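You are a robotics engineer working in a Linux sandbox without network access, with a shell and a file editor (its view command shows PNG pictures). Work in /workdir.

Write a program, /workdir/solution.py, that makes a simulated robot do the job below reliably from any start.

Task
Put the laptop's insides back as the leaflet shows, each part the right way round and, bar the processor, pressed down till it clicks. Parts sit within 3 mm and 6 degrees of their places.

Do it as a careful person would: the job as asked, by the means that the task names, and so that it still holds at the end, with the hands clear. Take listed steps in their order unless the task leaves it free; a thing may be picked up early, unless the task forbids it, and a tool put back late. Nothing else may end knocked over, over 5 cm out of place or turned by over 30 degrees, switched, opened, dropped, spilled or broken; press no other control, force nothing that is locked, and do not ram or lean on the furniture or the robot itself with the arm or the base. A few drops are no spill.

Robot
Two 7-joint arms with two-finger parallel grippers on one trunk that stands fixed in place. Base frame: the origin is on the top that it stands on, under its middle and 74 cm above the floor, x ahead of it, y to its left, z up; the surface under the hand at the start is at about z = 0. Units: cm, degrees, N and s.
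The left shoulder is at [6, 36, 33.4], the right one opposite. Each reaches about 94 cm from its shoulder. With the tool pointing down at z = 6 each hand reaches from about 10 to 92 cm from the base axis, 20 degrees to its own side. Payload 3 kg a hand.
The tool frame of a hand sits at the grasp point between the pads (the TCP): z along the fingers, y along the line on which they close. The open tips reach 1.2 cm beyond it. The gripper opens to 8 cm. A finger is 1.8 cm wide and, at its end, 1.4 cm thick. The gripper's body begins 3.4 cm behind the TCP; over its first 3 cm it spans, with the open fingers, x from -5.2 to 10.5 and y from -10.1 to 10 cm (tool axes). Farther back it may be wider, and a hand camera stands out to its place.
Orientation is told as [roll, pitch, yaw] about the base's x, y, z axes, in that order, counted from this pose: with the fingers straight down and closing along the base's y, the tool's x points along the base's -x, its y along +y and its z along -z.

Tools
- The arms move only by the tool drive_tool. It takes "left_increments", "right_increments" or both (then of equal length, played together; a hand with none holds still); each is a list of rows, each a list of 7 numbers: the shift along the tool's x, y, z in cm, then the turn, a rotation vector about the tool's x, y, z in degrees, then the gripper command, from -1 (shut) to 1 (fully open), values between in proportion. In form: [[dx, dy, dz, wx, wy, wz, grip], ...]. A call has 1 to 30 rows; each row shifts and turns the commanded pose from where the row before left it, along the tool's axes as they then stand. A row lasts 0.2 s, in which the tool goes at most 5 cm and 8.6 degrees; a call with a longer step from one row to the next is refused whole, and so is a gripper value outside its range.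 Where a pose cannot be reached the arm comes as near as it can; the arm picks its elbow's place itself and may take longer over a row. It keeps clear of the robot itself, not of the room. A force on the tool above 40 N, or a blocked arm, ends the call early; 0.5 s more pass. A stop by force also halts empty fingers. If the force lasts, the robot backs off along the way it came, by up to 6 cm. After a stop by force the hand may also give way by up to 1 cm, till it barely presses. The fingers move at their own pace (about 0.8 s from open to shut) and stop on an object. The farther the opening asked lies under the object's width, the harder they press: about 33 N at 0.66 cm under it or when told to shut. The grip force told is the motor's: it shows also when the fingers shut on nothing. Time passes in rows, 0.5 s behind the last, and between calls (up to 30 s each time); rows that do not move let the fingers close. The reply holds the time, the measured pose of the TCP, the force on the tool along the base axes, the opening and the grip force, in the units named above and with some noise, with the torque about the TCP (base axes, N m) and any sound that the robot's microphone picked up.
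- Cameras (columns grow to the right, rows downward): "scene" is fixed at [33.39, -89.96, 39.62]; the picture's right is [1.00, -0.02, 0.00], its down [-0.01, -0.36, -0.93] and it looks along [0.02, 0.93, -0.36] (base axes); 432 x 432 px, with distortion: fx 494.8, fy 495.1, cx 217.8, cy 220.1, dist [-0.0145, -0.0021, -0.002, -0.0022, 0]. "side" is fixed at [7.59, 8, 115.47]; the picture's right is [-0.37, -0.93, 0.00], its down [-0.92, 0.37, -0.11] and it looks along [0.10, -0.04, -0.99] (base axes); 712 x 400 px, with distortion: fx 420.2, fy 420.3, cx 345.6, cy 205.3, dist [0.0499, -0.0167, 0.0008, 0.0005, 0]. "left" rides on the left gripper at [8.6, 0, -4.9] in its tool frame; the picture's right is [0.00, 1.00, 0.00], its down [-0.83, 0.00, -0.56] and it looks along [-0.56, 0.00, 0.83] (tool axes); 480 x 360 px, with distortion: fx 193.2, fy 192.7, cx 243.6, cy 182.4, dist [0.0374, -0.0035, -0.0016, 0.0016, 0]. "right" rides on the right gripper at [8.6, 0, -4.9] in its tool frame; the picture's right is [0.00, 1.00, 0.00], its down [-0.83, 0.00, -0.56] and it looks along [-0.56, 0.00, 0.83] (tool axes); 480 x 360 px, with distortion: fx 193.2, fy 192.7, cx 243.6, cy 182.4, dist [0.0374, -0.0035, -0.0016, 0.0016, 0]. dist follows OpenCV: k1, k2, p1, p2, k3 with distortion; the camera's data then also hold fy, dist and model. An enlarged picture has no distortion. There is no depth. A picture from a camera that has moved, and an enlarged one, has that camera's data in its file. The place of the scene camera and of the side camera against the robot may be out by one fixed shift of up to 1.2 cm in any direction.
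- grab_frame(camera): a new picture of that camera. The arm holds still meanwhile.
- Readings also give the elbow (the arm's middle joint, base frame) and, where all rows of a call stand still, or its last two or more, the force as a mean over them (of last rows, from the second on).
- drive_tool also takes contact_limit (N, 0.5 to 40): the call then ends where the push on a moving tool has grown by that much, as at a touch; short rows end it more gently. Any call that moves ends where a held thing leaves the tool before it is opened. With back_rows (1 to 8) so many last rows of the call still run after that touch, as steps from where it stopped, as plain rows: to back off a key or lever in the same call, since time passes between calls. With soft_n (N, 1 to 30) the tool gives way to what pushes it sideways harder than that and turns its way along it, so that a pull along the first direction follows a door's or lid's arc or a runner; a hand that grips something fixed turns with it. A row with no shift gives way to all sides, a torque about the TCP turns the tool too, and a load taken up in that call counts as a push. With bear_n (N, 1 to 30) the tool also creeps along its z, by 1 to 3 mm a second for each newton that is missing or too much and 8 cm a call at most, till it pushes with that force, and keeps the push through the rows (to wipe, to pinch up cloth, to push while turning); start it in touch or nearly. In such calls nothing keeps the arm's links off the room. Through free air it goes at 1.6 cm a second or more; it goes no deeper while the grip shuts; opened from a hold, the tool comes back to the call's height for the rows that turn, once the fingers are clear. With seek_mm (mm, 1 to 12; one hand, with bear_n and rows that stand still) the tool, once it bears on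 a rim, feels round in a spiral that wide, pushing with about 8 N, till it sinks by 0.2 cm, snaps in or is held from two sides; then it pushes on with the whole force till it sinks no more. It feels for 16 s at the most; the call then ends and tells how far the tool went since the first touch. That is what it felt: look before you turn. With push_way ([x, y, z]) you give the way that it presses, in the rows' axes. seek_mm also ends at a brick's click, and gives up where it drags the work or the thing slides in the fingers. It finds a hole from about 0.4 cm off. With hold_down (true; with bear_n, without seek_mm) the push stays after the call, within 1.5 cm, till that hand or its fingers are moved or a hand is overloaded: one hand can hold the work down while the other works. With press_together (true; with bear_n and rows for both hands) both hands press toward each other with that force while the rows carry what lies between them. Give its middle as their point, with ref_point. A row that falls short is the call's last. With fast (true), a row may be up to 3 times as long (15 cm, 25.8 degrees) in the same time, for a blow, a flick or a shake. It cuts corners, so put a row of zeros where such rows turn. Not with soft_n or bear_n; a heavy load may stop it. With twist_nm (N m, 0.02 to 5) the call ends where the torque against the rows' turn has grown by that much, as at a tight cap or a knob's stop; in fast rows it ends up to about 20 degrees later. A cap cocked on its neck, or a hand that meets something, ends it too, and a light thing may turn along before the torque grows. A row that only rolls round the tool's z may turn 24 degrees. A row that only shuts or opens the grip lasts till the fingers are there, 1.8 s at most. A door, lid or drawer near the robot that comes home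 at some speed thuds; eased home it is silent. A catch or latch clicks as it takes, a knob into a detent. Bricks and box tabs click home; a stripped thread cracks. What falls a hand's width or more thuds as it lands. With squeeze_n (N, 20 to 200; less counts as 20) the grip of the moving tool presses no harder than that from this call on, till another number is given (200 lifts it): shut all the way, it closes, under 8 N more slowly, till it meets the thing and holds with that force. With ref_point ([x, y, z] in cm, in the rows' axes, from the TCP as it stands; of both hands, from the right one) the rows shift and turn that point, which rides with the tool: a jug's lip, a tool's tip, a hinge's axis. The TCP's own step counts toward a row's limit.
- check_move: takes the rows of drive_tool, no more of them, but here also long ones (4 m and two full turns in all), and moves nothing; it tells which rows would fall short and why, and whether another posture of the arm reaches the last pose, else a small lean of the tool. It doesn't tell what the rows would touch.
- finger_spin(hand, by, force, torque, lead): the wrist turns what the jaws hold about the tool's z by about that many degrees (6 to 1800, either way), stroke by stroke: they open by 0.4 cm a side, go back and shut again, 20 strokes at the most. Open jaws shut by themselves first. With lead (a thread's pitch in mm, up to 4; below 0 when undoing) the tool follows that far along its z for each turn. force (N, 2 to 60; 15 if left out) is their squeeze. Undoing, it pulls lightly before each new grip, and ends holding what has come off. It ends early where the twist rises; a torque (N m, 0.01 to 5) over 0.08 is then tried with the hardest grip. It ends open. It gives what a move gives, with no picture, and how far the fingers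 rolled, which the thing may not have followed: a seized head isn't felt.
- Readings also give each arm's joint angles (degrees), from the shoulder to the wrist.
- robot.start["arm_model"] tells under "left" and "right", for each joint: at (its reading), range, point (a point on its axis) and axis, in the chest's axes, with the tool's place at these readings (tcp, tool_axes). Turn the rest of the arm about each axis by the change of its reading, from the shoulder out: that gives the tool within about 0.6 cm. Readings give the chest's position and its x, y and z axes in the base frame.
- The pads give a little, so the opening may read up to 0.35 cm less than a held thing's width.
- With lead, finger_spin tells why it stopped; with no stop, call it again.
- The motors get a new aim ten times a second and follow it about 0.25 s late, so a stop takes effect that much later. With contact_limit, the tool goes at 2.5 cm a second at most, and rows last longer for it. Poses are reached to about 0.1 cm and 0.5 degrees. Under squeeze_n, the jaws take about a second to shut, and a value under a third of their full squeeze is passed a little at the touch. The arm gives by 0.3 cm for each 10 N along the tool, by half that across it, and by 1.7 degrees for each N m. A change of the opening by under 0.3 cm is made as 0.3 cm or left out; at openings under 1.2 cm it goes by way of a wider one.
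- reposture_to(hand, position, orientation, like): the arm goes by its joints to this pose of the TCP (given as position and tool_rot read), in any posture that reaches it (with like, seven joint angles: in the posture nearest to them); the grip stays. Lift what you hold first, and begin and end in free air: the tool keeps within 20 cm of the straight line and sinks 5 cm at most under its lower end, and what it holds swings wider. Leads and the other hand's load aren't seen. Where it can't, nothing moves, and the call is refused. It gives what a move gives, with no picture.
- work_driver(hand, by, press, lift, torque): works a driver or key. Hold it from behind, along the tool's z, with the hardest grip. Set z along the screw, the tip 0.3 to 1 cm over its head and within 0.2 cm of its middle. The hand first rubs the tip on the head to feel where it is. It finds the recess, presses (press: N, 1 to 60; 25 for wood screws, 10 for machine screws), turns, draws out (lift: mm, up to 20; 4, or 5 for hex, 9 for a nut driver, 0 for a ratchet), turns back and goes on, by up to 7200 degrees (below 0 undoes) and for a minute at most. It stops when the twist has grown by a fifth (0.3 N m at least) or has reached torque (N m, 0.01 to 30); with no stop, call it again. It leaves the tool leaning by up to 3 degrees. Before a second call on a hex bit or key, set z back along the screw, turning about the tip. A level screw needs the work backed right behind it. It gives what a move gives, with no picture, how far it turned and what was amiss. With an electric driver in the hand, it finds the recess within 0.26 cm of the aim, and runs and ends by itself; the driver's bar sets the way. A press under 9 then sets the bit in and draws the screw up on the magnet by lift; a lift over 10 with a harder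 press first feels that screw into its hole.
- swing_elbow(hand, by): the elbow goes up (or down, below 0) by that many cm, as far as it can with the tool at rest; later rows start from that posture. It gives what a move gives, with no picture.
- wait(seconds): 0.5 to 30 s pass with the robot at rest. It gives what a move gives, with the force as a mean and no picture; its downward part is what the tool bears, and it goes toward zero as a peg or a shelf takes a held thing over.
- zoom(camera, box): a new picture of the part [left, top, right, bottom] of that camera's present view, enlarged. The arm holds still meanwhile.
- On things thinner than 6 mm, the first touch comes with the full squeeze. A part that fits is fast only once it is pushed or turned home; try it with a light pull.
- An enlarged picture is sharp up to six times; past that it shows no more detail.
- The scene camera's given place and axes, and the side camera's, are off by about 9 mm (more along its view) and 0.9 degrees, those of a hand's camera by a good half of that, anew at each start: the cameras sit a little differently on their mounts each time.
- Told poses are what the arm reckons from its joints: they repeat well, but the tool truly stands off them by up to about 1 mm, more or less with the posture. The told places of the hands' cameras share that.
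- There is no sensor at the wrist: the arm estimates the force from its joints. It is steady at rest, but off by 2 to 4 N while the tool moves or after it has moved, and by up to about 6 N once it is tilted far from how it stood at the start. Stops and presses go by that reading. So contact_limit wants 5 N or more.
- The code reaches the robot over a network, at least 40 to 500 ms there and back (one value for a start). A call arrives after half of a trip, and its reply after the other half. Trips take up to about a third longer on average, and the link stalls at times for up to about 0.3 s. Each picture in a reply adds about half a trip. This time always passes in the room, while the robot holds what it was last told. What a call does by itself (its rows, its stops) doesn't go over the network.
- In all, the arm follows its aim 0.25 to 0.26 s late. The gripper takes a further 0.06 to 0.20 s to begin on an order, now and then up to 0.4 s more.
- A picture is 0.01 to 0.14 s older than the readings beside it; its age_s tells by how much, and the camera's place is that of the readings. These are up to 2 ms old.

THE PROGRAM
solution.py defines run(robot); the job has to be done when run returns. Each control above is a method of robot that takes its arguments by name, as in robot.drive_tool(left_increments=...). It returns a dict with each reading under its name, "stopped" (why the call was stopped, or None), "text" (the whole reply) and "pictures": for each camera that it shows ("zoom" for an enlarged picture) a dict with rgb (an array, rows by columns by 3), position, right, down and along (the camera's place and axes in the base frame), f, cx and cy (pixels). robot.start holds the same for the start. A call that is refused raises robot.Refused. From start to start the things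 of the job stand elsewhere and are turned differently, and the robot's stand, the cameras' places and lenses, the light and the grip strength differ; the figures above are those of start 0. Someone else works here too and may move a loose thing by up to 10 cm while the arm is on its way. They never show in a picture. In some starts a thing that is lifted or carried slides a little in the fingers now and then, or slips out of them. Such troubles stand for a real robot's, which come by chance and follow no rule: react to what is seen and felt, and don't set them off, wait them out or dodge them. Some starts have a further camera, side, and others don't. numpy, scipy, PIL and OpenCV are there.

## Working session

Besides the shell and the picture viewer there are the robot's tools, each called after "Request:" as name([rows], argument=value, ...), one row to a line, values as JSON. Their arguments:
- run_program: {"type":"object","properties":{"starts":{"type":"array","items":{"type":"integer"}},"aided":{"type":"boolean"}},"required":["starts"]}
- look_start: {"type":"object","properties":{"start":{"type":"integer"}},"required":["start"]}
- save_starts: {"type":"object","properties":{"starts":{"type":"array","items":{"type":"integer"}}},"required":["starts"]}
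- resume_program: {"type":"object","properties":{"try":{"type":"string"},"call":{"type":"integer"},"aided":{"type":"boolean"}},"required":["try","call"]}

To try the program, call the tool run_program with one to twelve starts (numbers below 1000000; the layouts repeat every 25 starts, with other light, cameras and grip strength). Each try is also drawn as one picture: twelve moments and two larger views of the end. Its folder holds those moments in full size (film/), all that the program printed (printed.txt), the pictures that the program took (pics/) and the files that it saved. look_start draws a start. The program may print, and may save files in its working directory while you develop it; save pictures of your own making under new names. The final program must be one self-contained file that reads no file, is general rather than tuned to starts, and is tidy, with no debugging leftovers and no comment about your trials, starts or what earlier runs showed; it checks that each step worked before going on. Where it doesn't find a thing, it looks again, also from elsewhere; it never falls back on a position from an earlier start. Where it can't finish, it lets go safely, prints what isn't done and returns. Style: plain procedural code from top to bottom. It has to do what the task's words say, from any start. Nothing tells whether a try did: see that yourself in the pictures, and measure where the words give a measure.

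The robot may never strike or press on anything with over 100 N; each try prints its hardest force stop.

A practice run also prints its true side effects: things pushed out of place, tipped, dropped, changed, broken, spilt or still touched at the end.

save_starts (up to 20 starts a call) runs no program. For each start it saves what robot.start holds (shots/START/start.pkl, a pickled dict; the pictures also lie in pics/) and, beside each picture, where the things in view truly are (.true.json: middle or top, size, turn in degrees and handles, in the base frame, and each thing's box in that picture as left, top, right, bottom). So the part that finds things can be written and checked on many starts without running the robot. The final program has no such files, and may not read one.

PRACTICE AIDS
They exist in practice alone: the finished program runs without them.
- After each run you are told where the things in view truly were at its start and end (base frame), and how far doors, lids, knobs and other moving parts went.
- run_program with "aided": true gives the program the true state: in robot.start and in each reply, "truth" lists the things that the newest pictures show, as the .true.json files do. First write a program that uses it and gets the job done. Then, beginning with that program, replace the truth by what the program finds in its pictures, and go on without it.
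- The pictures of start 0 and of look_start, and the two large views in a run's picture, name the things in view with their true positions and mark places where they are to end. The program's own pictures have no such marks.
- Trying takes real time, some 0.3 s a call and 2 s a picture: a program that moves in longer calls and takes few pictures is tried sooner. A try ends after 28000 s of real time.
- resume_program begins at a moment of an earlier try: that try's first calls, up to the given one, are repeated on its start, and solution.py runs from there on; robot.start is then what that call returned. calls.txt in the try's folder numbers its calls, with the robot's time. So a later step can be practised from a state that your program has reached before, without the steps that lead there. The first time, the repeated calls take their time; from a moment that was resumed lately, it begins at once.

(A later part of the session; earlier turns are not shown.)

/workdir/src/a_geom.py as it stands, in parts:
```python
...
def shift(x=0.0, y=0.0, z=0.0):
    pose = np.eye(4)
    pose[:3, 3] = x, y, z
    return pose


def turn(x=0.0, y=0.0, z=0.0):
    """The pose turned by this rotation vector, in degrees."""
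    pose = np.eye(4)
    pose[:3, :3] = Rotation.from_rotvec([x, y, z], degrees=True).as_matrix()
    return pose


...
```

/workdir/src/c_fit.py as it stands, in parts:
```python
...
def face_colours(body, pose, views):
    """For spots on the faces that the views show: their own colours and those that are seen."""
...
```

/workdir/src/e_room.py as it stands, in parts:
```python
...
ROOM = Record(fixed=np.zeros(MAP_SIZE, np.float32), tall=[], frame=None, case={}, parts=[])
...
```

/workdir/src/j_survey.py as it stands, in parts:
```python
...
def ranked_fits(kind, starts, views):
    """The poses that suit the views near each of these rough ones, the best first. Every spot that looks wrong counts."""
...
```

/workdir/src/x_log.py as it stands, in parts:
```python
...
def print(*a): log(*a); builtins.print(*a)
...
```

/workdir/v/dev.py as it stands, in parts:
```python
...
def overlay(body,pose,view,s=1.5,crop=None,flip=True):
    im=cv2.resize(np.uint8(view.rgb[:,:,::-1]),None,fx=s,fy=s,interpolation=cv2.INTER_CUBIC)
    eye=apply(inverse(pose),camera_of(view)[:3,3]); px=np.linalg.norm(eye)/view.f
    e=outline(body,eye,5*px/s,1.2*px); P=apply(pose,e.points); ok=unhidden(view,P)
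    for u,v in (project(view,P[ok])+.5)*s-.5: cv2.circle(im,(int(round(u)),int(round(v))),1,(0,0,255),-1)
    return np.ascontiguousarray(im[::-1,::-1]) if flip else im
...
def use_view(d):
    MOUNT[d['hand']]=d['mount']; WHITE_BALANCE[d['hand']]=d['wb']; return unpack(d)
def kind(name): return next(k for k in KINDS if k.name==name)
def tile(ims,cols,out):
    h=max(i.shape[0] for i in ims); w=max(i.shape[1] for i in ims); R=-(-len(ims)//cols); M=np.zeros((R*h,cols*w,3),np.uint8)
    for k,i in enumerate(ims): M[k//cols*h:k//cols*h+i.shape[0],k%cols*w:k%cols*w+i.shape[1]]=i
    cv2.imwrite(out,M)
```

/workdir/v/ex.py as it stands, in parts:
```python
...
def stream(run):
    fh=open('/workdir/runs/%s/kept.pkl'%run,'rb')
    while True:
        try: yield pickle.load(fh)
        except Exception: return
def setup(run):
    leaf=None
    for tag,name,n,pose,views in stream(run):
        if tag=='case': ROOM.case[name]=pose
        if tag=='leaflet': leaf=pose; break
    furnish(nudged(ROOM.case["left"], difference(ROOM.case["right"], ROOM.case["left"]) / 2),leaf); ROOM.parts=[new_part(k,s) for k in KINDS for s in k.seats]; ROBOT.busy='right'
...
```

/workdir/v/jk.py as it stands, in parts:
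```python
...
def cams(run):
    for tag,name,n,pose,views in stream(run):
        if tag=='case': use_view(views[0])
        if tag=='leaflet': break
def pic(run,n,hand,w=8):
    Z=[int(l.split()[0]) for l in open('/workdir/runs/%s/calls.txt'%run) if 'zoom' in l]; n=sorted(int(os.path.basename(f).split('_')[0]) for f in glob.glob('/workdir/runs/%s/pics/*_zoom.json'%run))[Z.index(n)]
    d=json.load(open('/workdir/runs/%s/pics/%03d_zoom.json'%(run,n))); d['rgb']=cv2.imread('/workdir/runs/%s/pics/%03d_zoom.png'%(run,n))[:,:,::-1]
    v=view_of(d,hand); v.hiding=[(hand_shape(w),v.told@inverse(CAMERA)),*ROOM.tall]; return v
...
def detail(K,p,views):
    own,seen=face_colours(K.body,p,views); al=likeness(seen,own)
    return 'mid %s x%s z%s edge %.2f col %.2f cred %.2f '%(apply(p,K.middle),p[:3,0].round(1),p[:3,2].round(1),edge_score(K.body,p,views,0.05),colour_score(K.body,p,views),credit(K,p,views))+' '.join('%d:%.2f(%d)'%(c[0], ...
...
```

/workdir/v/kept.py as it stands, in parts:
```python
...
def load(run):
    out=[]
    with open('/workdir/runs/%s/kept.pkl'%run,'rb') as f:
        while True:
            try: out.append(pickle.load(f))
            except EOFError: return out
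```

```bash
cd /workdir; export OMP_NUM_THREADS=1 OPENBLAS_NUM_THREADS=1; cat v/dev.py; cat /tmp/j3.py; grep -n "^5[4-9][0-9] " runs/036_start301/calls.txt | cut -c1-100 | grep zoom; cat src/f_find.py
```

```text
import sys,pickle,time,glob,json
sys.path.insert(0,'/workdir/v')
import numpy as np, cv2
np.set_printoptions(precision=2,suppress=True,linewidth=170)
for f in sorted(glob.glob('/workdir/src/[a-w]_*.py')): exec(compile(open(f).read(),f,'exec'))
from montage import montage
import ortho as O
def overlay(body,pose,view,s=1.5,crop=None,flip=True):
    im=cv2.resize(np.uint8(view.rgb[:,:,::-1]),None,fx=s,fy=s,interpolation=cv2.INTER_CUBIC)
    eye=apply(inverse(pose),camera_of(view)[:3,3]); px=np.linalg.norm(eye)/view.f
    e=outline(body,eye,5*px/s,1.2*px); P=apply(pose,e.points); ok=unhidden(view,P)
    for u,v in (project(view,P[ok])+.5)*s-.5: cv2.circle(im,(int(round(u)),int(round(v))),1,(0,0,255),-1)
    return np.ascontiguousarray(im[::-1,::-1]) if flip else im
def orth(view,pose,x0,x1,y0,y1,z,s,grid=0.5):
    return O.ortho(dict(rgb=np.uint8(view.rgb),f=view.f,cx=view.centre[0],cy=view.centre[1]),pose,x0,x1,y0,y1,z,s,T=camera_of(view),grid=grid)[0]
def face_offsets(body,pose,views,reach=0.25,thr=0.015):
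    sets=pose if views is None else [(pose,views)]
    ms=[(all_matches(body,p,v,reach),p) for p,v in sets]
    for m,p in ms: m.pull=m.by_pose[:,:3]@p[:3,:3]
    m=Record(**{k:np.concatenate([vars(m)[k] for m,_ in ms]) for k in vars(ms[0][0])})
    a,b=body.sides[m.edge].T; t=unit(body.ends[m.edge,1]-body.ends[m.edge,0])
    A=np.linalg.inv(np.stack([body.planes[a,:3],body.planes[b,:3],t],1))
    pull=m.pull
    n=len(body.planes); J=np.zeros((len(a),n)); i=np.arange(len(a))
    J[i,a]+=dot(pull,A[:,:,0]); J[i,b]+=dot(pull,A[:,:,1])
    step=np.zeros(n)
    for w in (5,4,3,2,2,1.5,1.5,1.2):
        miss=(m.offset-(J@step)[:,None])/(w*m.stride[:,None]); c=m.strength*np.exp(-.5*miss**2); k=c.argmax(1)
        W=m.weight*c[i,k]/0.03**2; H=(J.T*W)@J+np.eye(n)/0.15**2
        step=np.linalg.solve(H,J.T@(W*m.offset[i,k]))
    sd=np.sqrt(np.diag(np.linalg.inv(H)))
    for s,(c,col) in enumerate(body.solids):
        if col is None: continue
        idx=np.where(body.owner==s)[0]; out=[]
        if len(idx)>8:
            ax=np.argmax(np.abs(body.planes[idx,:3]).max(0)*0+[(np.abs(body.planes[idx,k])<1e-4).sum() for k in range(3)])
            side=[j for j in idx if abs(body.planes[j,ax])<1e-4]; o=[k for k in range(3) if k!=ax]
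            if side:
                B=np.c_[body.planes[side][:,o],np.ones(len(side))]/sd[side,None]
                r=np.linalg.lstsq(B,step[side]/sd[side],rcond=None)[0]
                out.append('c{}={} dr={:.2f}'.format(''.join('xyz'[k] for k in o),c.mean(0)[o]+r[:2],r[2]))
            idx=[j for j in idx if j not in side]
        for j in idx:
            k=np.abs(body.planes[j,:3]).argmax(); sg=body.planes[j,k]
            if abs(sg)>0.99 and sd[j]<0.04: out.append('xyz'[k]+('1' if sg>0 else '0')+'=%.2f'%((-body.planes[j,3]+step[j])*sg)+('(%+.2f)'%(step[j]*sg) if abs(step[j])>thr else ''))
        print(' ',s,c.mean(0).round(1),' '.join(sorted(out)))

def unpack(d):
    return Record(rgb=d["rgb"],told=d['told'],hand=d['hand'],f=d['f'],centre=d['centre'],blurred={},flattened={},hiding=[(hand_shape(d['w']),d['tool'])],tool=d['tool'])
def lib(name): exec(open('/workdir/v/'+name).read().split('\nif __na'+'me__')[0],globals())
from kept import load as kept
def use_view(d):
    MOUNT[d['hand']]=d['mount']; WHITE_BALANCE[d['hand']]=d['wb']; return unpack(d)
def kind(name): return next(k for k in KINDS if k.name==name)
def tile(ims,cols,out):
    h=max(i.shape[0] for i in ims); w=max(i.shape[1] for i in ims); R=-(-len(ims)//cols); M=np.zeros((R*h,cols*w,3),np.uint8)
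    for k,i in enumerate(ims): M[k//cols*h:k//cols*h+i.shape[0],k%cols*w:k%cols*w+i.shape[1]]=i
    cv2.imwrite(out,M)
exec(open('/workdir/v/jk.py').read().split('\nif __na'+'me__')[0])
run='035_start310'; setup(run); cams(run); K=kind('power jack'); part=[p for p in ROOM.parts if p.kind is K][0]
sets=[(735,738,744,747),(768,771),(783,786),(717,720,723,726),(998,1001)]
ns=sets[int(sys.argv[1])]
for rep in range(3):
    views=[pic(run,n,'left') for n in ns]
    recognise([part],views[:2],together=True); print(ns,'rec',part.pose is not None and detail(K,part.pose,views[:2]))
    if part.pose is not None:
        t=time.time(); b=best_twin(K,part.pose,views); print('      twin',detail(K,b,views),'%.0fs'%(time.time()-t))
540:540 729.5 s zoom
543:543 731.2 s zoom
552:552 746.1 s zoom
555:555 747.8 s zoom
558:558 753.7 s zoom
561:561 755.4 s zoom
564:564 768.8 s zoom
570:570 777.0 s zoom
573:573 781.7 s zoom
582:582 792.1 s zoom
585:585 793.8 s zoom
588:588 800.0 s zoom
591:591 801.7 s zoom
594:594 815.4 s zoom
# ---------------------------------------------------------------- searching pictures for shapes

LEVEL, MARGIN = 1.0, 60


def from_above(view, cell):
    """The part of the table that the view shows, laid flat."""
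    if cell not in view.flattened:
        x, y = np.mgrid[-2:70:cell, -78:66:cell]
        points = np.stack([x, y, np.full_like(x, LEVEL)], -1)
        rows, columns = np.nonzero(in_picture(view, project(view, points)))
        points = points[rows.min():rows.max() + 1, columns.min():columns.max() + 1]
        pixel = np.linalg.norm(points.mean((0, 1)) - camera_of(view)[:3, 3]) / view.f
        coarse = points[::3, ::3]
        seen = unhidden(view, coarse.reshape(-1, 3)).reshape(coarse.shape[:2])
        seen = seen.repeat(3, 0).repeat(3, 1)[:points.shape[0], :points.shape[1]]
        view.flattened[cell] = Record(rgb=colours_at(view, project(view, points), 0.4 * cell / pixel), seen=seen, cell=cell,
                                      origin=points[0, 0].copy(), layers={})
    return view.flattened[cell]


def layer(flat, key):
    """How well, in per cent, each spot shows a colour, or an edge in one of eight directions."""
    if key not in flat.layers:
        if isinstance(key, tuple):
            response = cv2.dilate(np.float32(likeness(flat.rgb, np.float32(key))), np.ones((2, 2)))
        else:
            level = np.log(flat.rgb + 25)
            slope = np.sum((cv2.Sobel(level, -1, 0, 1) + 1j * cv2.Sobel(level, -1, 1, 0)) ** 2, axis=-1) / 16
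            slope /= np.abs(slope) + 0.1 ** 2
            response = np.maximum(np.real(slope * np.exp(-1j * key * np.pi / 4)), 0) ** 3 / (np.abs(slope) ** 2 + 1e-6)
            response = cv2.dilate(np.float32(response), np.ones((3, 3)))
            response = response - 0.5 * cv2.blur(response, (11, 11))
        flat.layers[key] = np.pad(np.int8(np.where(flat.seen, 100 * response, 25)), MARGIN, constant_values=25)
    return flat.layers[key]


def pattern_of(body, rest, cell):
    """Edge points and colour spots of the body, as it looks from above when it lies in the rest pose."""
    eye = apply(inverse(rest), [0, 0, 200.0])
    edges = outline(body, eye, cell, cell / 2)
    chosen = np.searchsorted(np.cumsum(edges.weight), np.linspace(0, edges.weight.sum(), 50)[1:-1])
    along = edges.along[chosen] @ rest[:3, :3].T
    rays = RANDOM.uniform(body.low, body.high, (800, 3)) - eye
    depth, faces = cast(body, eye, rays)
    colours = np.nan_to_num(np.where(faces[:, None] >= 0, body.colours[faces], 0))
    spots = apply(rest, eye + rays * np.minimum(depth, 2)[:, None])
    patches = [(tuple(colour), spots[np.all(colours == colour, axis=1)]) for colour in np.unique(colours, axis=0) if colour.any()]
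    patches = [(colour, found[:int(np.sqrt(len(found)) * 0.8)]) for colour, found in patches if len(found) > 12]
    points = apply(rest, edges.points[chosen])
    return Record(points=points, normals=np.arctan2(along[:, 1], along[:, 0]) + np.pi / 2, patches=patches, rest=rest,
                  radius=np.linalg.norm(points[:, :2], axis=1).max(), height=points[:, 2].mean(), cell=cell)


def likely_poses(view, pattern, period, count):
    """The best places and turns for the pattern in the view, with their scores."""
    flat = from_above(view, pattern.cell)
    rows, columns = flat.seen.shape
    sight = flat.origin + flat.cell * np.r_[np.argwhere(flat.seen | ~flat.seen.any()).mean(0), 0] - camera_of(view)[:3, 3]

    def mean_response(keys, points):
        cells = np.round((points - np.outer(points[:, 2] - pattern.height, sight / sight[2])) / flat.cell).astype(int) + MARGIN
        total = np.zeros((rows, columns), np.int16)
        for key, (i, j, _) in zip(keys, cells.tolist()):
            total += layer(flat, key)[i:i + rows, j:j + columns]
        return np.maximum(total, 0) / np.float32(100 * len(cells))

    best, best_yaw = np.zeros((rows, columns), np.float32), np.zeros((rows, columns))
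    for yaw in np.linspace(0, period, int(period / min(15, np.degrees(2.4 * flat.cell / pattern.radius))) + 1, endpoint=False):
        directions = np.round((pattern.normals + np.radians(yaw)) * 8 / np.pi).astype(int) % 8
        score = mean_response(directions.tolist(), apply(turn(z=yaw), pattern.points))
        for colour, spots in pattern.patches:
            score *= mean_response([colour] * len(spots), apply(turn(z=yaw), spots)) ** (2 / len(pattern.patches))
        best_yaw[score > best] = yaw
        best = np.maximum(best, score)
    peaks = np.argwhere(flat.seen & (best == cv2.dilate(best, np.ones((9, 9)))))
    peaks = peaks[np.argsort(-best[tuple(peaks.T)])[:count]]
    return [(float(best[i, j]), shift(*(flat.origin + [flat.cell * i, flat.cell * j, -pattern.height]))
             @ turn(z=best_yaw[i, j]) @ pattern.rest) for i, j in peaks]


def settled(kind, pose, view, heights):
    """The pose slid along the line of sight till the part rests on what is known to be below it."""
    sight = pose[:3, 3] - camera_of(view)[:3, 3]
    for _ in range(2):
        points = apply(pose, kind.points)
        ground = height_at(heights, points)
        pose = shift(*sight / sight[2] * (np.percentile(ground * (ground < 4), 70) - points[:, 2].min())) @ pose
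    return pose


def sighting_doubt(kind, pose, view):
    """Covariance of a pose that is known from one view alone."""
    sight = unit(pose[:3, 3] - camera_of(view)[:3, 3])
    lean = min(40 / kind.size, 10)
    doubt = doubt_about(pose, shift(*apply(pose, kind.middle)), np.array([0.2, 0.2, 0.1, lean, lean, 5]))
    doubt[:3, :3] += 0.35 ** 2 * np.outer(sight, sight)
    return doubt


def refutals(kind, place):
    """How often a part of this kind was taken to be at the place and was not there."""
    return sum(np.linalg.norm((place - other)[:2]) < 1.5 for other in kind.refuted)


def credit(kind, pose, views):
    """The evidence for the pose, weighed by whether a part is likely to lie so."""
    place, ground = apply(pose, kind.middle), height_at(ROOM.fixed, apply(pose, kind.points))
    buried = place[2] + 0.1 < np.median(ground * (ground < 1.8))
    return evidence(kind.body, pose, views) * 0.85 ** (tilt_of(pose) > 45) * 0.3 ** buried * 0.9 ** refutals(kind, place)


def sightings(kind, views, rests, known, together=False):
    """Poses in which the views may show a part of this kind, among the things that are known."""
    def novelty(pose):
        place = apply(pose, kind.middle)
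        return (1 - height_at(known.taken, place)) * 0.65 ** refutals(kind, place)

    proposals = []
    for rest in rests:
        pattern = pattern_of(kind.body, rest @ shift(*-kind.middle), 0.2 if kind.size < 7 else 0.35)
        period = kind.period if tilt_of(rest) < 1 else 360
        poses = [(score, settled(kind, pose, view, known.heights), view)
                 for view in views for score, pose in likely_poses(view, pattern, period, 6)]
        poses.sort(key=lambda proposal: -proposal[0] * novelty(proposal[1]))
        proposals += poses[:(3 if together else 10 if len(rests) == 1 else 5) * len(kind.seats)]
    found = []
    for _, pose, view in proposals:
        doubt, used = sighting_doubt(kind, pose, view), views if together else [view]
        pose = fit(kind.body, pose, used, doubt, (0.7, 0.4, 0.25, 0.15) if together else (0.7, 0.4, 0.25))
        found.append(Record(pose=pose, place=apply(pose, kind.middle), doubt=doubt, score=credit(kind, pose, used) * novelty(pose)))
    return found


def distinct(kind, found):
    """The surest of the sightings in each place, leaving out the parts of this kind that are known."""
    kept, places = [], [middle_of(part) for part in ROOM.parts if part.kind is kind and part.pose is not None]
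    for sighting in sorted(found, key=lambda sighting: -sighting.score):
        if all(np.linalg.norm((sighting.place - place)[:2]) > 0.4 + kind.size / 5 for place in places):
            kept.append(sighting)
            places.append(sighting.place)
    return kept
```

```bash
cd /workdir; cat src/c_fit.py
```

```text
# ---------------------------------------------------------------- fitting shapes to pictures

MOUNT = {"left": np.eye(4), "right": np.eye(4)}  # how each hand camera sits, against its told place
WHITE_BALANCE = {"left": np.ones(3), "right": np.ones(3)}


def view_of(picture, hand):
    told = np.eye(4)
    axes = np.array([picture["right"], picture["down"], picture["along"]], float).T
    told[:3, :3] = Rotation.from_matrix(axes).as_matrix()
    told[:3, 3] = picture["position"]
    return Record(rgb=np.uint8(picture["rgb"]), told=told, hand=hand, f=picture["f"],
                  centre=np.array([picture["cx"], picture["cy"]]), flattened={}, hiding=[])


def camera_of(view):
    return view.told @ MOUNT[view.hand]


def project(view, points):
    local = apply(inverse(camera_of(view)), points)
    return view.centre + view.f * local[..., :2] / np.maximum(local[..., 2:], 0.1)


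def in_picture(view, pixels, margin=2):
    return np.all((pixels > margin) & (pixels < np.array(view.rgb.shape[1::-1]) - 1 - margin), axis=-1)


def colours_at(view, pixels, blur):
    blurred = cv2.GaussianBlur(np.float32(view.rgb), (0, 0), max(blur, 0.7))
    found = cv2.remap(blurred, np.float32(pixels), None, cv2.INTER_LINEAR, borderMode=cv2.BORDER_REPLICATE)
    return found * np.float32(WHITE_BALANCE[view.hand])


def is_shiny(colour):
    return np.all(colour == STEEL, axis=-1) | np.all(colour == CHROME, axis=-1)


def likeness(seen, colour):
    """0 to 1: whether a face of this colour can look so, allowing for shade and sheen."""
    light, own_light = seen.mean(-1, keepdims=True), colour.mean(-1, keepdims=True)
    hue, own_hue = (seen - light) / np.maximum(light + 25, 75), (colour - own_light) / (own_light + 25)
    palest = np.where(np.all(colour == YELLOW, axis=-1), 0.62, 0.4)  # the table itself is a pale yellow
    depth = np.clip(dot(hue, own_hue) / (dot(own_hue, own_hue) + 1e-4), palest, 1.35)
    shiny = is_shiny(colour)
    hue_off = np.linalg.norm(hue - depth[..., None] * own_hue, axis=-1)
    hue_off = np.maximum(hue_off - np.where(shiny, 0.16, 0.05 + 0.1 * np.linalg.norm(own_hue, axis=-1)), 0) / 0.08
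    light_off = np.abs(np.log((light + 20) / (own_light + 20))[..., 0] + 0.1)
    light_off = np.maximum(light_off - np.where(shiny, 0.7, 0.4), 0) / 0.2
    return np.nan_to_num(np.exp(-0.5 * (hue_off ** 2 + light_off ** 2)), nan=1.0)


def unhidden(view, points):
    """Which points the camera sees past the things that are known to stand in its way."""
    eye = camera_of(view)[:3, 3]
    free = in_picture(view, project(view, points))
    for body, pose in view.hiding:
        if free.any():
            origin = apply(inverse(pose), eye)
            free[free] = cast(body, origin, apply(inverse(pose), points[free]) - origin)[0] > 0.995
    return free


def outline(body, eye, spacing, sidestep):
    """Points on the edges that show from the eye, with the colours on either side."""
    facing = body.planes[:, :3] @ eye + body.planes[:, 3] > 0
    a, b = body.sides.T
    sharp = dot(body.planes[a, :3], body.planes[b, :3]) < 0.65
    shown = np.where(sharp, facing[a] | facing[b], facing[a] != facing[b]) & np.isfinite(body.colours[a, 0])
    span = body.ends[:, 1] - body.ends[:, 0]
    length = np.linalg.norm(span, axis=1)
    count = np.where(shown, np.ceil(np.sqrt(length * np.minimum(length, 3.0)) / spacing), 0).astype(int)
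    edge = np.repeat(np.arange(len(count)), count)
    share = (np.arange(len(edge)) - (np.cumsum(count) - count)[edge] + 0.5) / count[edge]
    points = body.ends[edge, 0] + share[:, None] * span[edge]
    across = unit(np.cross(points - eye, span[edge]))
    faces = np.stack([cast(body, eye, points + side * sidestep * across - eye)[1] for side in (-1, 1)], 1)
    own = np.where(sharp[edge, None], (faces == a[edge, None]) | (faces == b[edge, None]),
                   (faces >= 0) & (body.owner[faces] == body.owner[a[edge], None]))
    colours = np.where(faces[..., None] >= 0, body.colours[faces], np.nan)
    normals = body.planes[faces, :3]
    contrast = np.linalg.norm(colours[:, 0] - colours[:, 1], axis=1) / 70
    contrast += 0.3 * np.linalg.norm(normals[:, 0] - normals[:, 1], axis=1)
    weight = np.clip(np.nan_to_num(contrast, nan=1.0), 0, 1) * np.minimum(length[edge] / spacing, 1)
    slant_a, slant_b = dot(body.planes[a[edge], :3], across), dot(body.planes[b[edge], :3], across)
    inset = (sharp & (facing[a] != facing[b]))[edge] * body.rounding[a[edge]] * np.maximum(np.abs(slant_a + slant_b) - 1, 0)
    points -= (inset * np.sign(slant_a + slant_b))[:, None] * across
    keep = own.any(1) & (weight > 0.05) & ~np.any((faces >= 0) & np.isnan(colours[..., 0]), axis=1)
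    return Record(points=points[keep], across=across[keep], along=unit(span[edge])[keep], edge=edge[keep],
                  colours=colours[keep], weight=weight[keep])


STEPS = np.arange(-15, 16)
SHAPE_DOUBT = 0.02


def edge_matches(body, pose, view, reach):
    """For points on the body's edges: the steps in colour that lie across them, within reach."""
    camera = camera_of(view)
    eye = apply(inverse(pose), camera[:3, 3])
    pixel = np.linalg.norm(eye) / view.f
    spacing = np.linalg.norm(body.high - body.low) ** 0.5 * (0.06 + 0.12 * reach)
    edges = outline(body, eye, spacing, max(1.2 * pixel, reach / 12))
    points = apply(pose, edges.points)
    seen = unhidden(view, points)
    if seen.sum() < 3:
        return None
    points, colours, weight = points[seen], edges.colours[seen], edges.weight[seen]
    pixels = project(view, points)
    along = unit(project(view, points + 0.01 * edges.along[seen] @ pose[:3, :3].T) - pixels)
    normal = along[:, ::-1] * [1, -1]
    normal *= np.sign(dot(normal, project(view, points + 0.01 * edges.across[seen] @ pose[:3, :3].T) - pixels))[:, None]
    local = apply(inverse(camera), points)
    scale = view.f / local[:, 2]
    stride = max(reach / 12 / pixel, 0.7)
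    line = pixels[:, None] + stride * STEPS[:, None] * normal[:, None]
    lines = [line + k * 1.5 * max(stride, 1.2) * along[:, None] for k in (-1, 0, 1)]
    taps = np.split(colours_at(view, np.concatenate(lines), 0.6 * stride), 3)
    profile = sum(taps) / 3
    level = np.log(profile + 25)
    rise = level[:, 2:] - level[:, :-2]
    size = np.linalg.norm(rise, axis=-1)
    slant = np.linalg.norm(np.log(taps[2] + 25) - np.log(taps[0] + 25), axis=-1)[:, 3:-3] * stride / max(stride, 1.2)
    before, peak, after = size[:, 1:-3], size[:, 2:-2], size[:, 3:-1]
    offset = STEPS[3:-3] + 0.5 * np.clip((before - after) / np.minimum(before + after - 2 * peak, -1e-6), -1, 1)
    strength = (peak > before) * (peak >= after) * peak ** 2 / (peak ** 2 + 0.06 ** 2 + 2 * slant ** 2)
    strength *= 0.75 + 0.25 * peak / (peak + 0.2)
    strength *= 0.25 + 0.75 * likeness(profile[:, :-6], colours[:, :1]) * likeness(profile[:, 6:], colours[:, 1:])
    expected = np.log(colours[:, 1] + 25) - np.log(colours[:, 0] + 25)
    sure = (np.linalg.norm(expected, axis=1) > 0.45) & ~is_shiny(colours).any(1)
    strength[sure[:, None] & (dot(rise[:, 2:-2], expected[:, None]) < 0)] *= 0.15
    strength *= in_picture(view, line[:, 3:-3])
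    pull = np.c_[normal, -dot(normal, local[:, :2]) / local[:, 2]]
    base_pull = pull @ camera[:3, :3].T
    return Record(offset=offset * (stride / scale)[:, None], strength=strength, weight=weight, stride=stride / scale,
                  by_pose=np.c_[base_pull, np.radians(np.cross(points - pose[:3, 3], base_pull))],
                  by_mount=-np.c_[pull, np.radians(np.cross(local, pull))],
                  share=weight.sum() / edges.weight.sum(), edge=edges.edge[seen], pixels=pixels, normal=normal)


def all_matches(body, pose, views, reach):
    found = [match for match in (edge_matches(body, pose, view, reach) for view in views) if match]
    for index, match in enumerate(found):
        match.group = match.edge + index * len(body.ends)
    return found and Record(**{key: np.concatenate([np.atleast_1d(vars(match)[key]) for match in found])
                               for key in vars(found[0])})


def best_step(match, slopes, stiffness, centre):
    """Random search for the step that brings most edge points onto steps in the picture."""
    table = np.maximum(match.strength, 0.7 * maximum_filter1d(match.strength, 3, axis=1))
    table = np.maximum(table, 0.3 * maximum_filter1d(match.strength, 5, axis=1)) * match.weight[:, None]
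    table = np.pad(table, ((0, 0), (1, 1))).astype(np.float32)
    rate = np.float32(slopes / match.stride[:, None])
    middle = table.shape[1] // 2
    spread = np.linalg.inv(stiffness + (rate.T * match.weight) @ rate / match.weight.sum() / 9)
    best = np.zeros(slopes.shape[1])
    for count in (900, 400, 300):
        steps = np.r_[[best], RANDOM.multivariate_normal(best, spread, count)]
        index = np.clip(np.float32(steps) @ rate.T + middle + 0.5, 0, 2 * middle).astype(int)
        score = table[np.arange(len(table)), index].sum(1) / match.weight.sum()
        score -= 0.01 * dot((steps - centre) @ stiffness, steps - centre)
        top = steps[np.argsort(-score)[:25]]
        best, spread = top[0], 0.6 * np.cov(top.T) + 0.05 * spread
    return best


def polished_step(match, slopes, stiffness, centre, step):
    """Robust least squares on the nearest steps in the picture. No edge counts as surer than the shape itself."""
    for width in (2.0, 1.5, 1.5, 1.2, 1.2):
        miss = (match.offset - (slopes @ step)[:, None]) / (width * match.stride[:, None])
        claim = match.strength * np.exp(-0.5 * miss ** 2)
        nearest = np.arange(len(claim)), claim.argmax(1)
        weight = match.weight * claim[nearest] / (4 * match.stride) ** 2
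        weight /= 1 + np.bincount(match.group, weight)[match.group] * SHAPE_DOUBT ** 2
        step = np.linalg.solve((slopes.T * weight) @ slopes + stiffness,
                               slopes.T @ (weight * match.offset[nearest]) + stiffness @ centre)
    return step


def fit(body, start, views, doubt, reaches=(0.6, 0.3, 0.15)):
    """The pose near start that suits the views. Doubt is how far off start may be: 3 shifts, 3 turns."""
    stiffness = np.diag(1 / np.square(doubt)) if np.ndim(doubt) == 1 else np.linalg.inv(doubt)
    pose = start
    for reach in reaches:
        match = all_matches(body, pose, views, reach)
        if not match:
            break
        centre = difference(start, pose)
        step = best_step(match, match.by_pose, stiffness, centre) if reach > 0.2 else np.zeros(6)
        pose = nudged(pose, polished_step(match, match.by_pose, stiffness, centre, step))
    return pose


def edge_score(body, pose, views, slack=0.04):
    """0 to 1: how much of the body's outline the views show where the pose puts it."""
    match = all_matches(body, pose, views, 4 * slack)
    if not match or match.share.sum() < 0.3:
        return 0.0
    claim = match.strength * np.exp(-0.5 * (match.offset / np.maximum(slack, match.stride)[:, None]) ** 2)
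    return float(np.average(claim.max(1), weights=match.weight))


def face_colours(body, pose, views):
    """For spots on the faces that the views show: their own colours and those that are seen."""
    own, seen = [np.zeros((0, 3))], [np.zeros((0, 3))]
    for view in views:
        eye = apply(inverse(pose), camera_of(view)[:3, 3])
        rays = RANDOM.uniform(body.low, body.high, (600, 3)) - eye
        depth, faces = cast(body, eye, rays)
        coloured = (faces >= 0) & np.isfinite(body.colours[faces, 0])
        points = apply(pose, eye + rays[coloured] * depth[coloured, None])
        shown = unhidden(view, points)
        if shown.any():
            own.append(body.colours[faces[coloured]][shown])
            seen.append(colours_at(view, project(view, points[shown])[None], 0.7)[0])
    return np.concatenate(own), np.concatenate(seen)


def colour_score(body, pose, views):
    """0 to 1: whether each of the body's colours shows where the pose puts it."""
    own, seen = face_colours(body, pose, views)
    alike = likeness(seen, own)
    groups = [alike[np.all(own == colour, axis=1)] for colour in np.unique(own, axis=0)]
    if len(own) < 100:
        return 0.0
    return float(np.exp(np.average([np.log(group.mean() + 0.01) for group in groups],
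                                   weights=[np.clip(len(group) / len(own) - 0.012, 0, 0.02) for group in groups])))


def evidence(body, pose, views):
    """0 to 1: how sure it is that the views show the body at the pose."""
    pixel = max(np.linalg.norm(camera_of(view)[:3, 3] - pose[:3, 3]) / view.f for view in views)
    return edge_score(body, pose, views, max(0.05, pixel)) * colour_score(body, pose, views)


def calibrate_mount(hand, body, rough, pairs):
    """Fits the mount of a hand camera, together with the pose of a body on the table, to pairs of views from several sides."""
    MOUNT[hand], views, seen = np.eye(4), sum(pairs, []), []
    spots = np.array([(x, y, 0) for x in (-8, 8) for y in (-6, 6)])
    for pair in pairs:
        sight = pair[0].told[:3, 2]
        poses = [fit(body, shift(*depth * sight) @ rough, pair, [1, 1, 1, 1, 1, 1], (3, 1.5, 0.8, 0.4)) for depth in (0, 1.5, -1.5)]
        seen.append(apply(inverse(pair[0].told) @ max(poses, key=lambda pose: edge_score(body, pose, pair, 0.1)), spots))

    def misses(step):
        found = [apply(pair[0].told @ nudged(np.eye(4), step[6:]), points) for pair, points in zip(pairs, seen)]
        return np.r_[np.ravel(found - apply(nudged(shift(z=-rough[2, 3]) @ rough, step[:6]), spots)), 10 * step[2], 0.05 * step[6:]]

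    step = least_squares(misses, np.zeros(12), loss="soft_l1", f_scale=0.05).x
    pose, MOUNT[hand] = nudged(shift(z=-rough[2, 3]) @ rough, step[:6]), nudged(np.eye(4), step[6:])
    stiffness = np.diag(1 / np.square([1, 1, 0.005, 2, 2, 2, 1, 1, 1, 2, 2, 2]))
    for reach in (0.7, 0.5, 0.3, 0.2, 0.15, 0.12, 0.12, 0.12):
        match = all_matches(body, pose, views, reach)
        centre = np.r_[0, 0, -pose[2, 3], np.zeros(9)]
        step = polished_step(match, np.c_[match.by_pose, match.by_mount], stiffness, centre, np.zeros(12))
        pose = nudged(pose, step[:6])
        MOUNT[hand] = MOUNT[hand] @ shift(*step[6:9]) @ turn(*step[9:])
    return pose
```

```bash
cd /workdir; export OMP_NUM_THREADS=1 OPENBLAS_NUM_THREADS=1; cat > /tmp/j4.py <<'E'
exec(open('/workdir/v/jk.py').read().split('\nif __na'+'me__')[0])
run='036_start301'; setup(run); cams(run); K=kind('power jack'); part=[p for p in ROOM.parts if p.kind is K][0]
ns=(552,555,558,561)
views=[pic(run,n,'right') for n in ns]
place=(46.58,17.39,0.93)
starts=[shift(*place)@turn(z=dy)@turn(*v)@shift(*-K.middle) for v in Rotation.create_group("O").as_rotvec(degrees=True) for dy in (-8,8)]
R=ranked_fits(K,starts,views)
for p in R[:8]: print('  ',round(p.merit,3),detail(K,p.pose,views))
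ims=[np.ascontiguousarray(v.rgb[::-1,::-1,::-1]) for v in views]+[np.ascontiguousarray(pic(run,n,'right').rgb[::-1,::-1,::-1]) for n in (570,582)]
tile(ims,3,'/tmp/a.png')
E
python3 /tmp/j4.py; ls shots/ | head -50 | tr '\n' ' '; python3 - <<'E'
import json
for n in (1,10):
    for t in json.load(open('/workdir/shots/%d/pics/000_scene.true.json'%n)) if False else []: print(t)
E
ls shots/1 shots/1/pics
```

```text
   0.297 mid [46.58 17.39  0.93] x[ 0.   0.2 -1. ] z[-0.1 -1.  -0.2] edge 0.50 col 0.97 cred 0.41 50:0.62(10) 195:0.95(2386)
   0.218 mid [46.58 17.46  0.95] x[ 0.   0.3 -1. ] z[0.1 1.  0.3] edge 0.54 col 0.68 cred 0.34 50:0.41(55) 195:0.97(2344)
   0.216 mid [46.59 17.46  0.96] x[ 0.   0.3 -1. ] z[0.1 1.  0.3] edge 0.53 col 0.65 cred 0.30 50:0.44(55) 195:0.95(2342)
   0.129 mid [46.57 17.23  0.89] x[ 0. -0. -1.] z[ 0.1 -1.   0. ] edge 0.29 col 0.92 cred 0.23 50:0.51(36) 195:0.92(2362)
   0.126 mid [46.64 17.43  0.9 ] x[-0.1  0.1 -1. ] z[ 1.  -0.1 -0.1] edge 0.30 col 0.92 cred 0.23 50:0.21(9) 195:0.90(2390)
   0.101 mid [46.6  17.4   0.95] x[ 1.  -0.1  0.1] z[ 0.1  0.  -1. ] edge 0.28 col 0.90 cred 0.22 50:0.09(30) 195:0.90(2368)
   0.089 mid [46.63 17.36  0.76] x[-1.   0.1 -0.1] z[ 0.1  0.1 -1. ] edge 0.28 col 0.90 cred 0.21 50:0.03(23) 195:0.88(2374)
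   0.08 mid [46.55 17.18  1.09] x[-0.1 -0.9 -0.3] z[-0.  -0.3  1. ] edge 0.38 col 0.60 cred 0.21 50:0.35(468) 195:0.95(1930)
0 1 10 11 12 13 14 15 16 17 18 19 2 20 21 22 23 24 25 26 3 4 5 50 51 6 7 8 9 shots/1:
pics
start.pkl

shots/1/pics:
000_left.json
000_left.png
000_left.true.json
000_right.json
000_right.png
000_right.true.json
000_scene.json
000_scene.png
000_scene.true.json
000_side.json
000_side.png
000_side.true.json
```

View /tmp/a.png

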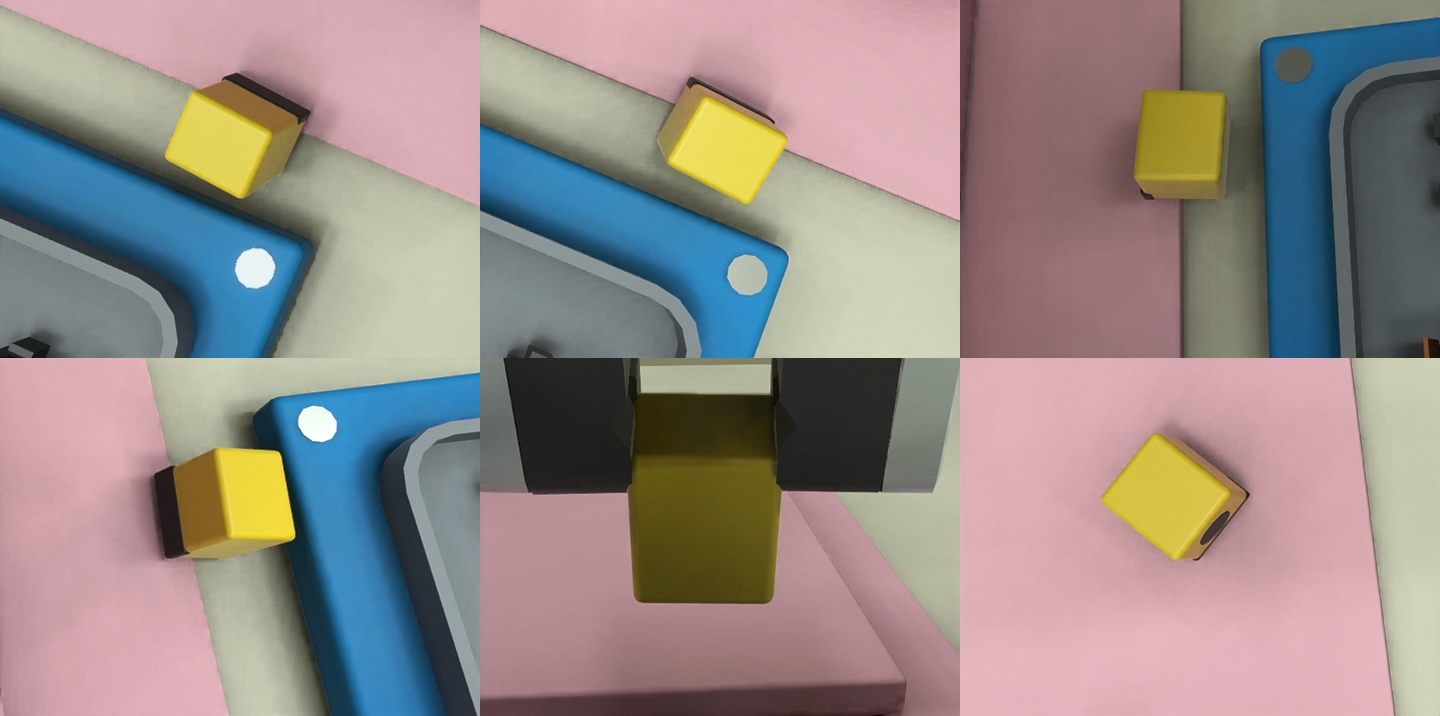

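```bash
cd /workdir; export OMP_NUM_THREADS=1 OPENBLAS_NUM_THREADS=1; cat >> /tmp/j4.py <<'E'
p=R[1].pose
ims=[overlay(K.body,p,v,2.0)[100:520,200:760] for v in views]
for v in views:
    own,seen=face_colours(K.body,p,[v]); b=own[:,0]==50; print(b.sum(),[tuple(int(x) for x in s) for s in seen[b][:14]])
# an upright one
k=0
for run2 in ('036_start402','036_start417'):
  for tag,name,n,pose,vs in stream(run2):
    if tag=='examine' and name=='power jack' and pose is not None:
        ims+=[overlay(K.body,pose,use_view(vs[0]),2.0)[100:520,200:760]]; break
tile(ims,3,'/tmp/a.png')
E
python3 /tmp/j4.py | tail -4
```

```text
15 [(109, 79, 50), (47, 34, 31), (113, 81, 50), (51, 37, 36), (47, 34, 29), (147, 104, 61), (109, 78, 48), (48, 36, 35), (46, 32, 25), (116, 83, 51), (85, 61, 39), (51, 37, 38), (51, 37, 36), (50, 38, 36)]
9 [(154, 112, 115), (141, 103, 105), (99, 73, 71), (157, 113, 116), (90, 65, 64), (136, 100, 101), (200, 149, 155), (123, 90, 91), (98, 73, 71)]
1 [(64, 45, 44)]
25 [(93, 67, 37), (36, 27, 26), (45, 33, 23), (35, 27, 25), (80, 58, 33), (36, 27, 26), (55, 40, 40), (35, 26, 25), (37, 26, 26), (42, 34, 29), (35, 27, 25), (37, 27, 27), (37, 27, 26), (45, 33, 26)]
```

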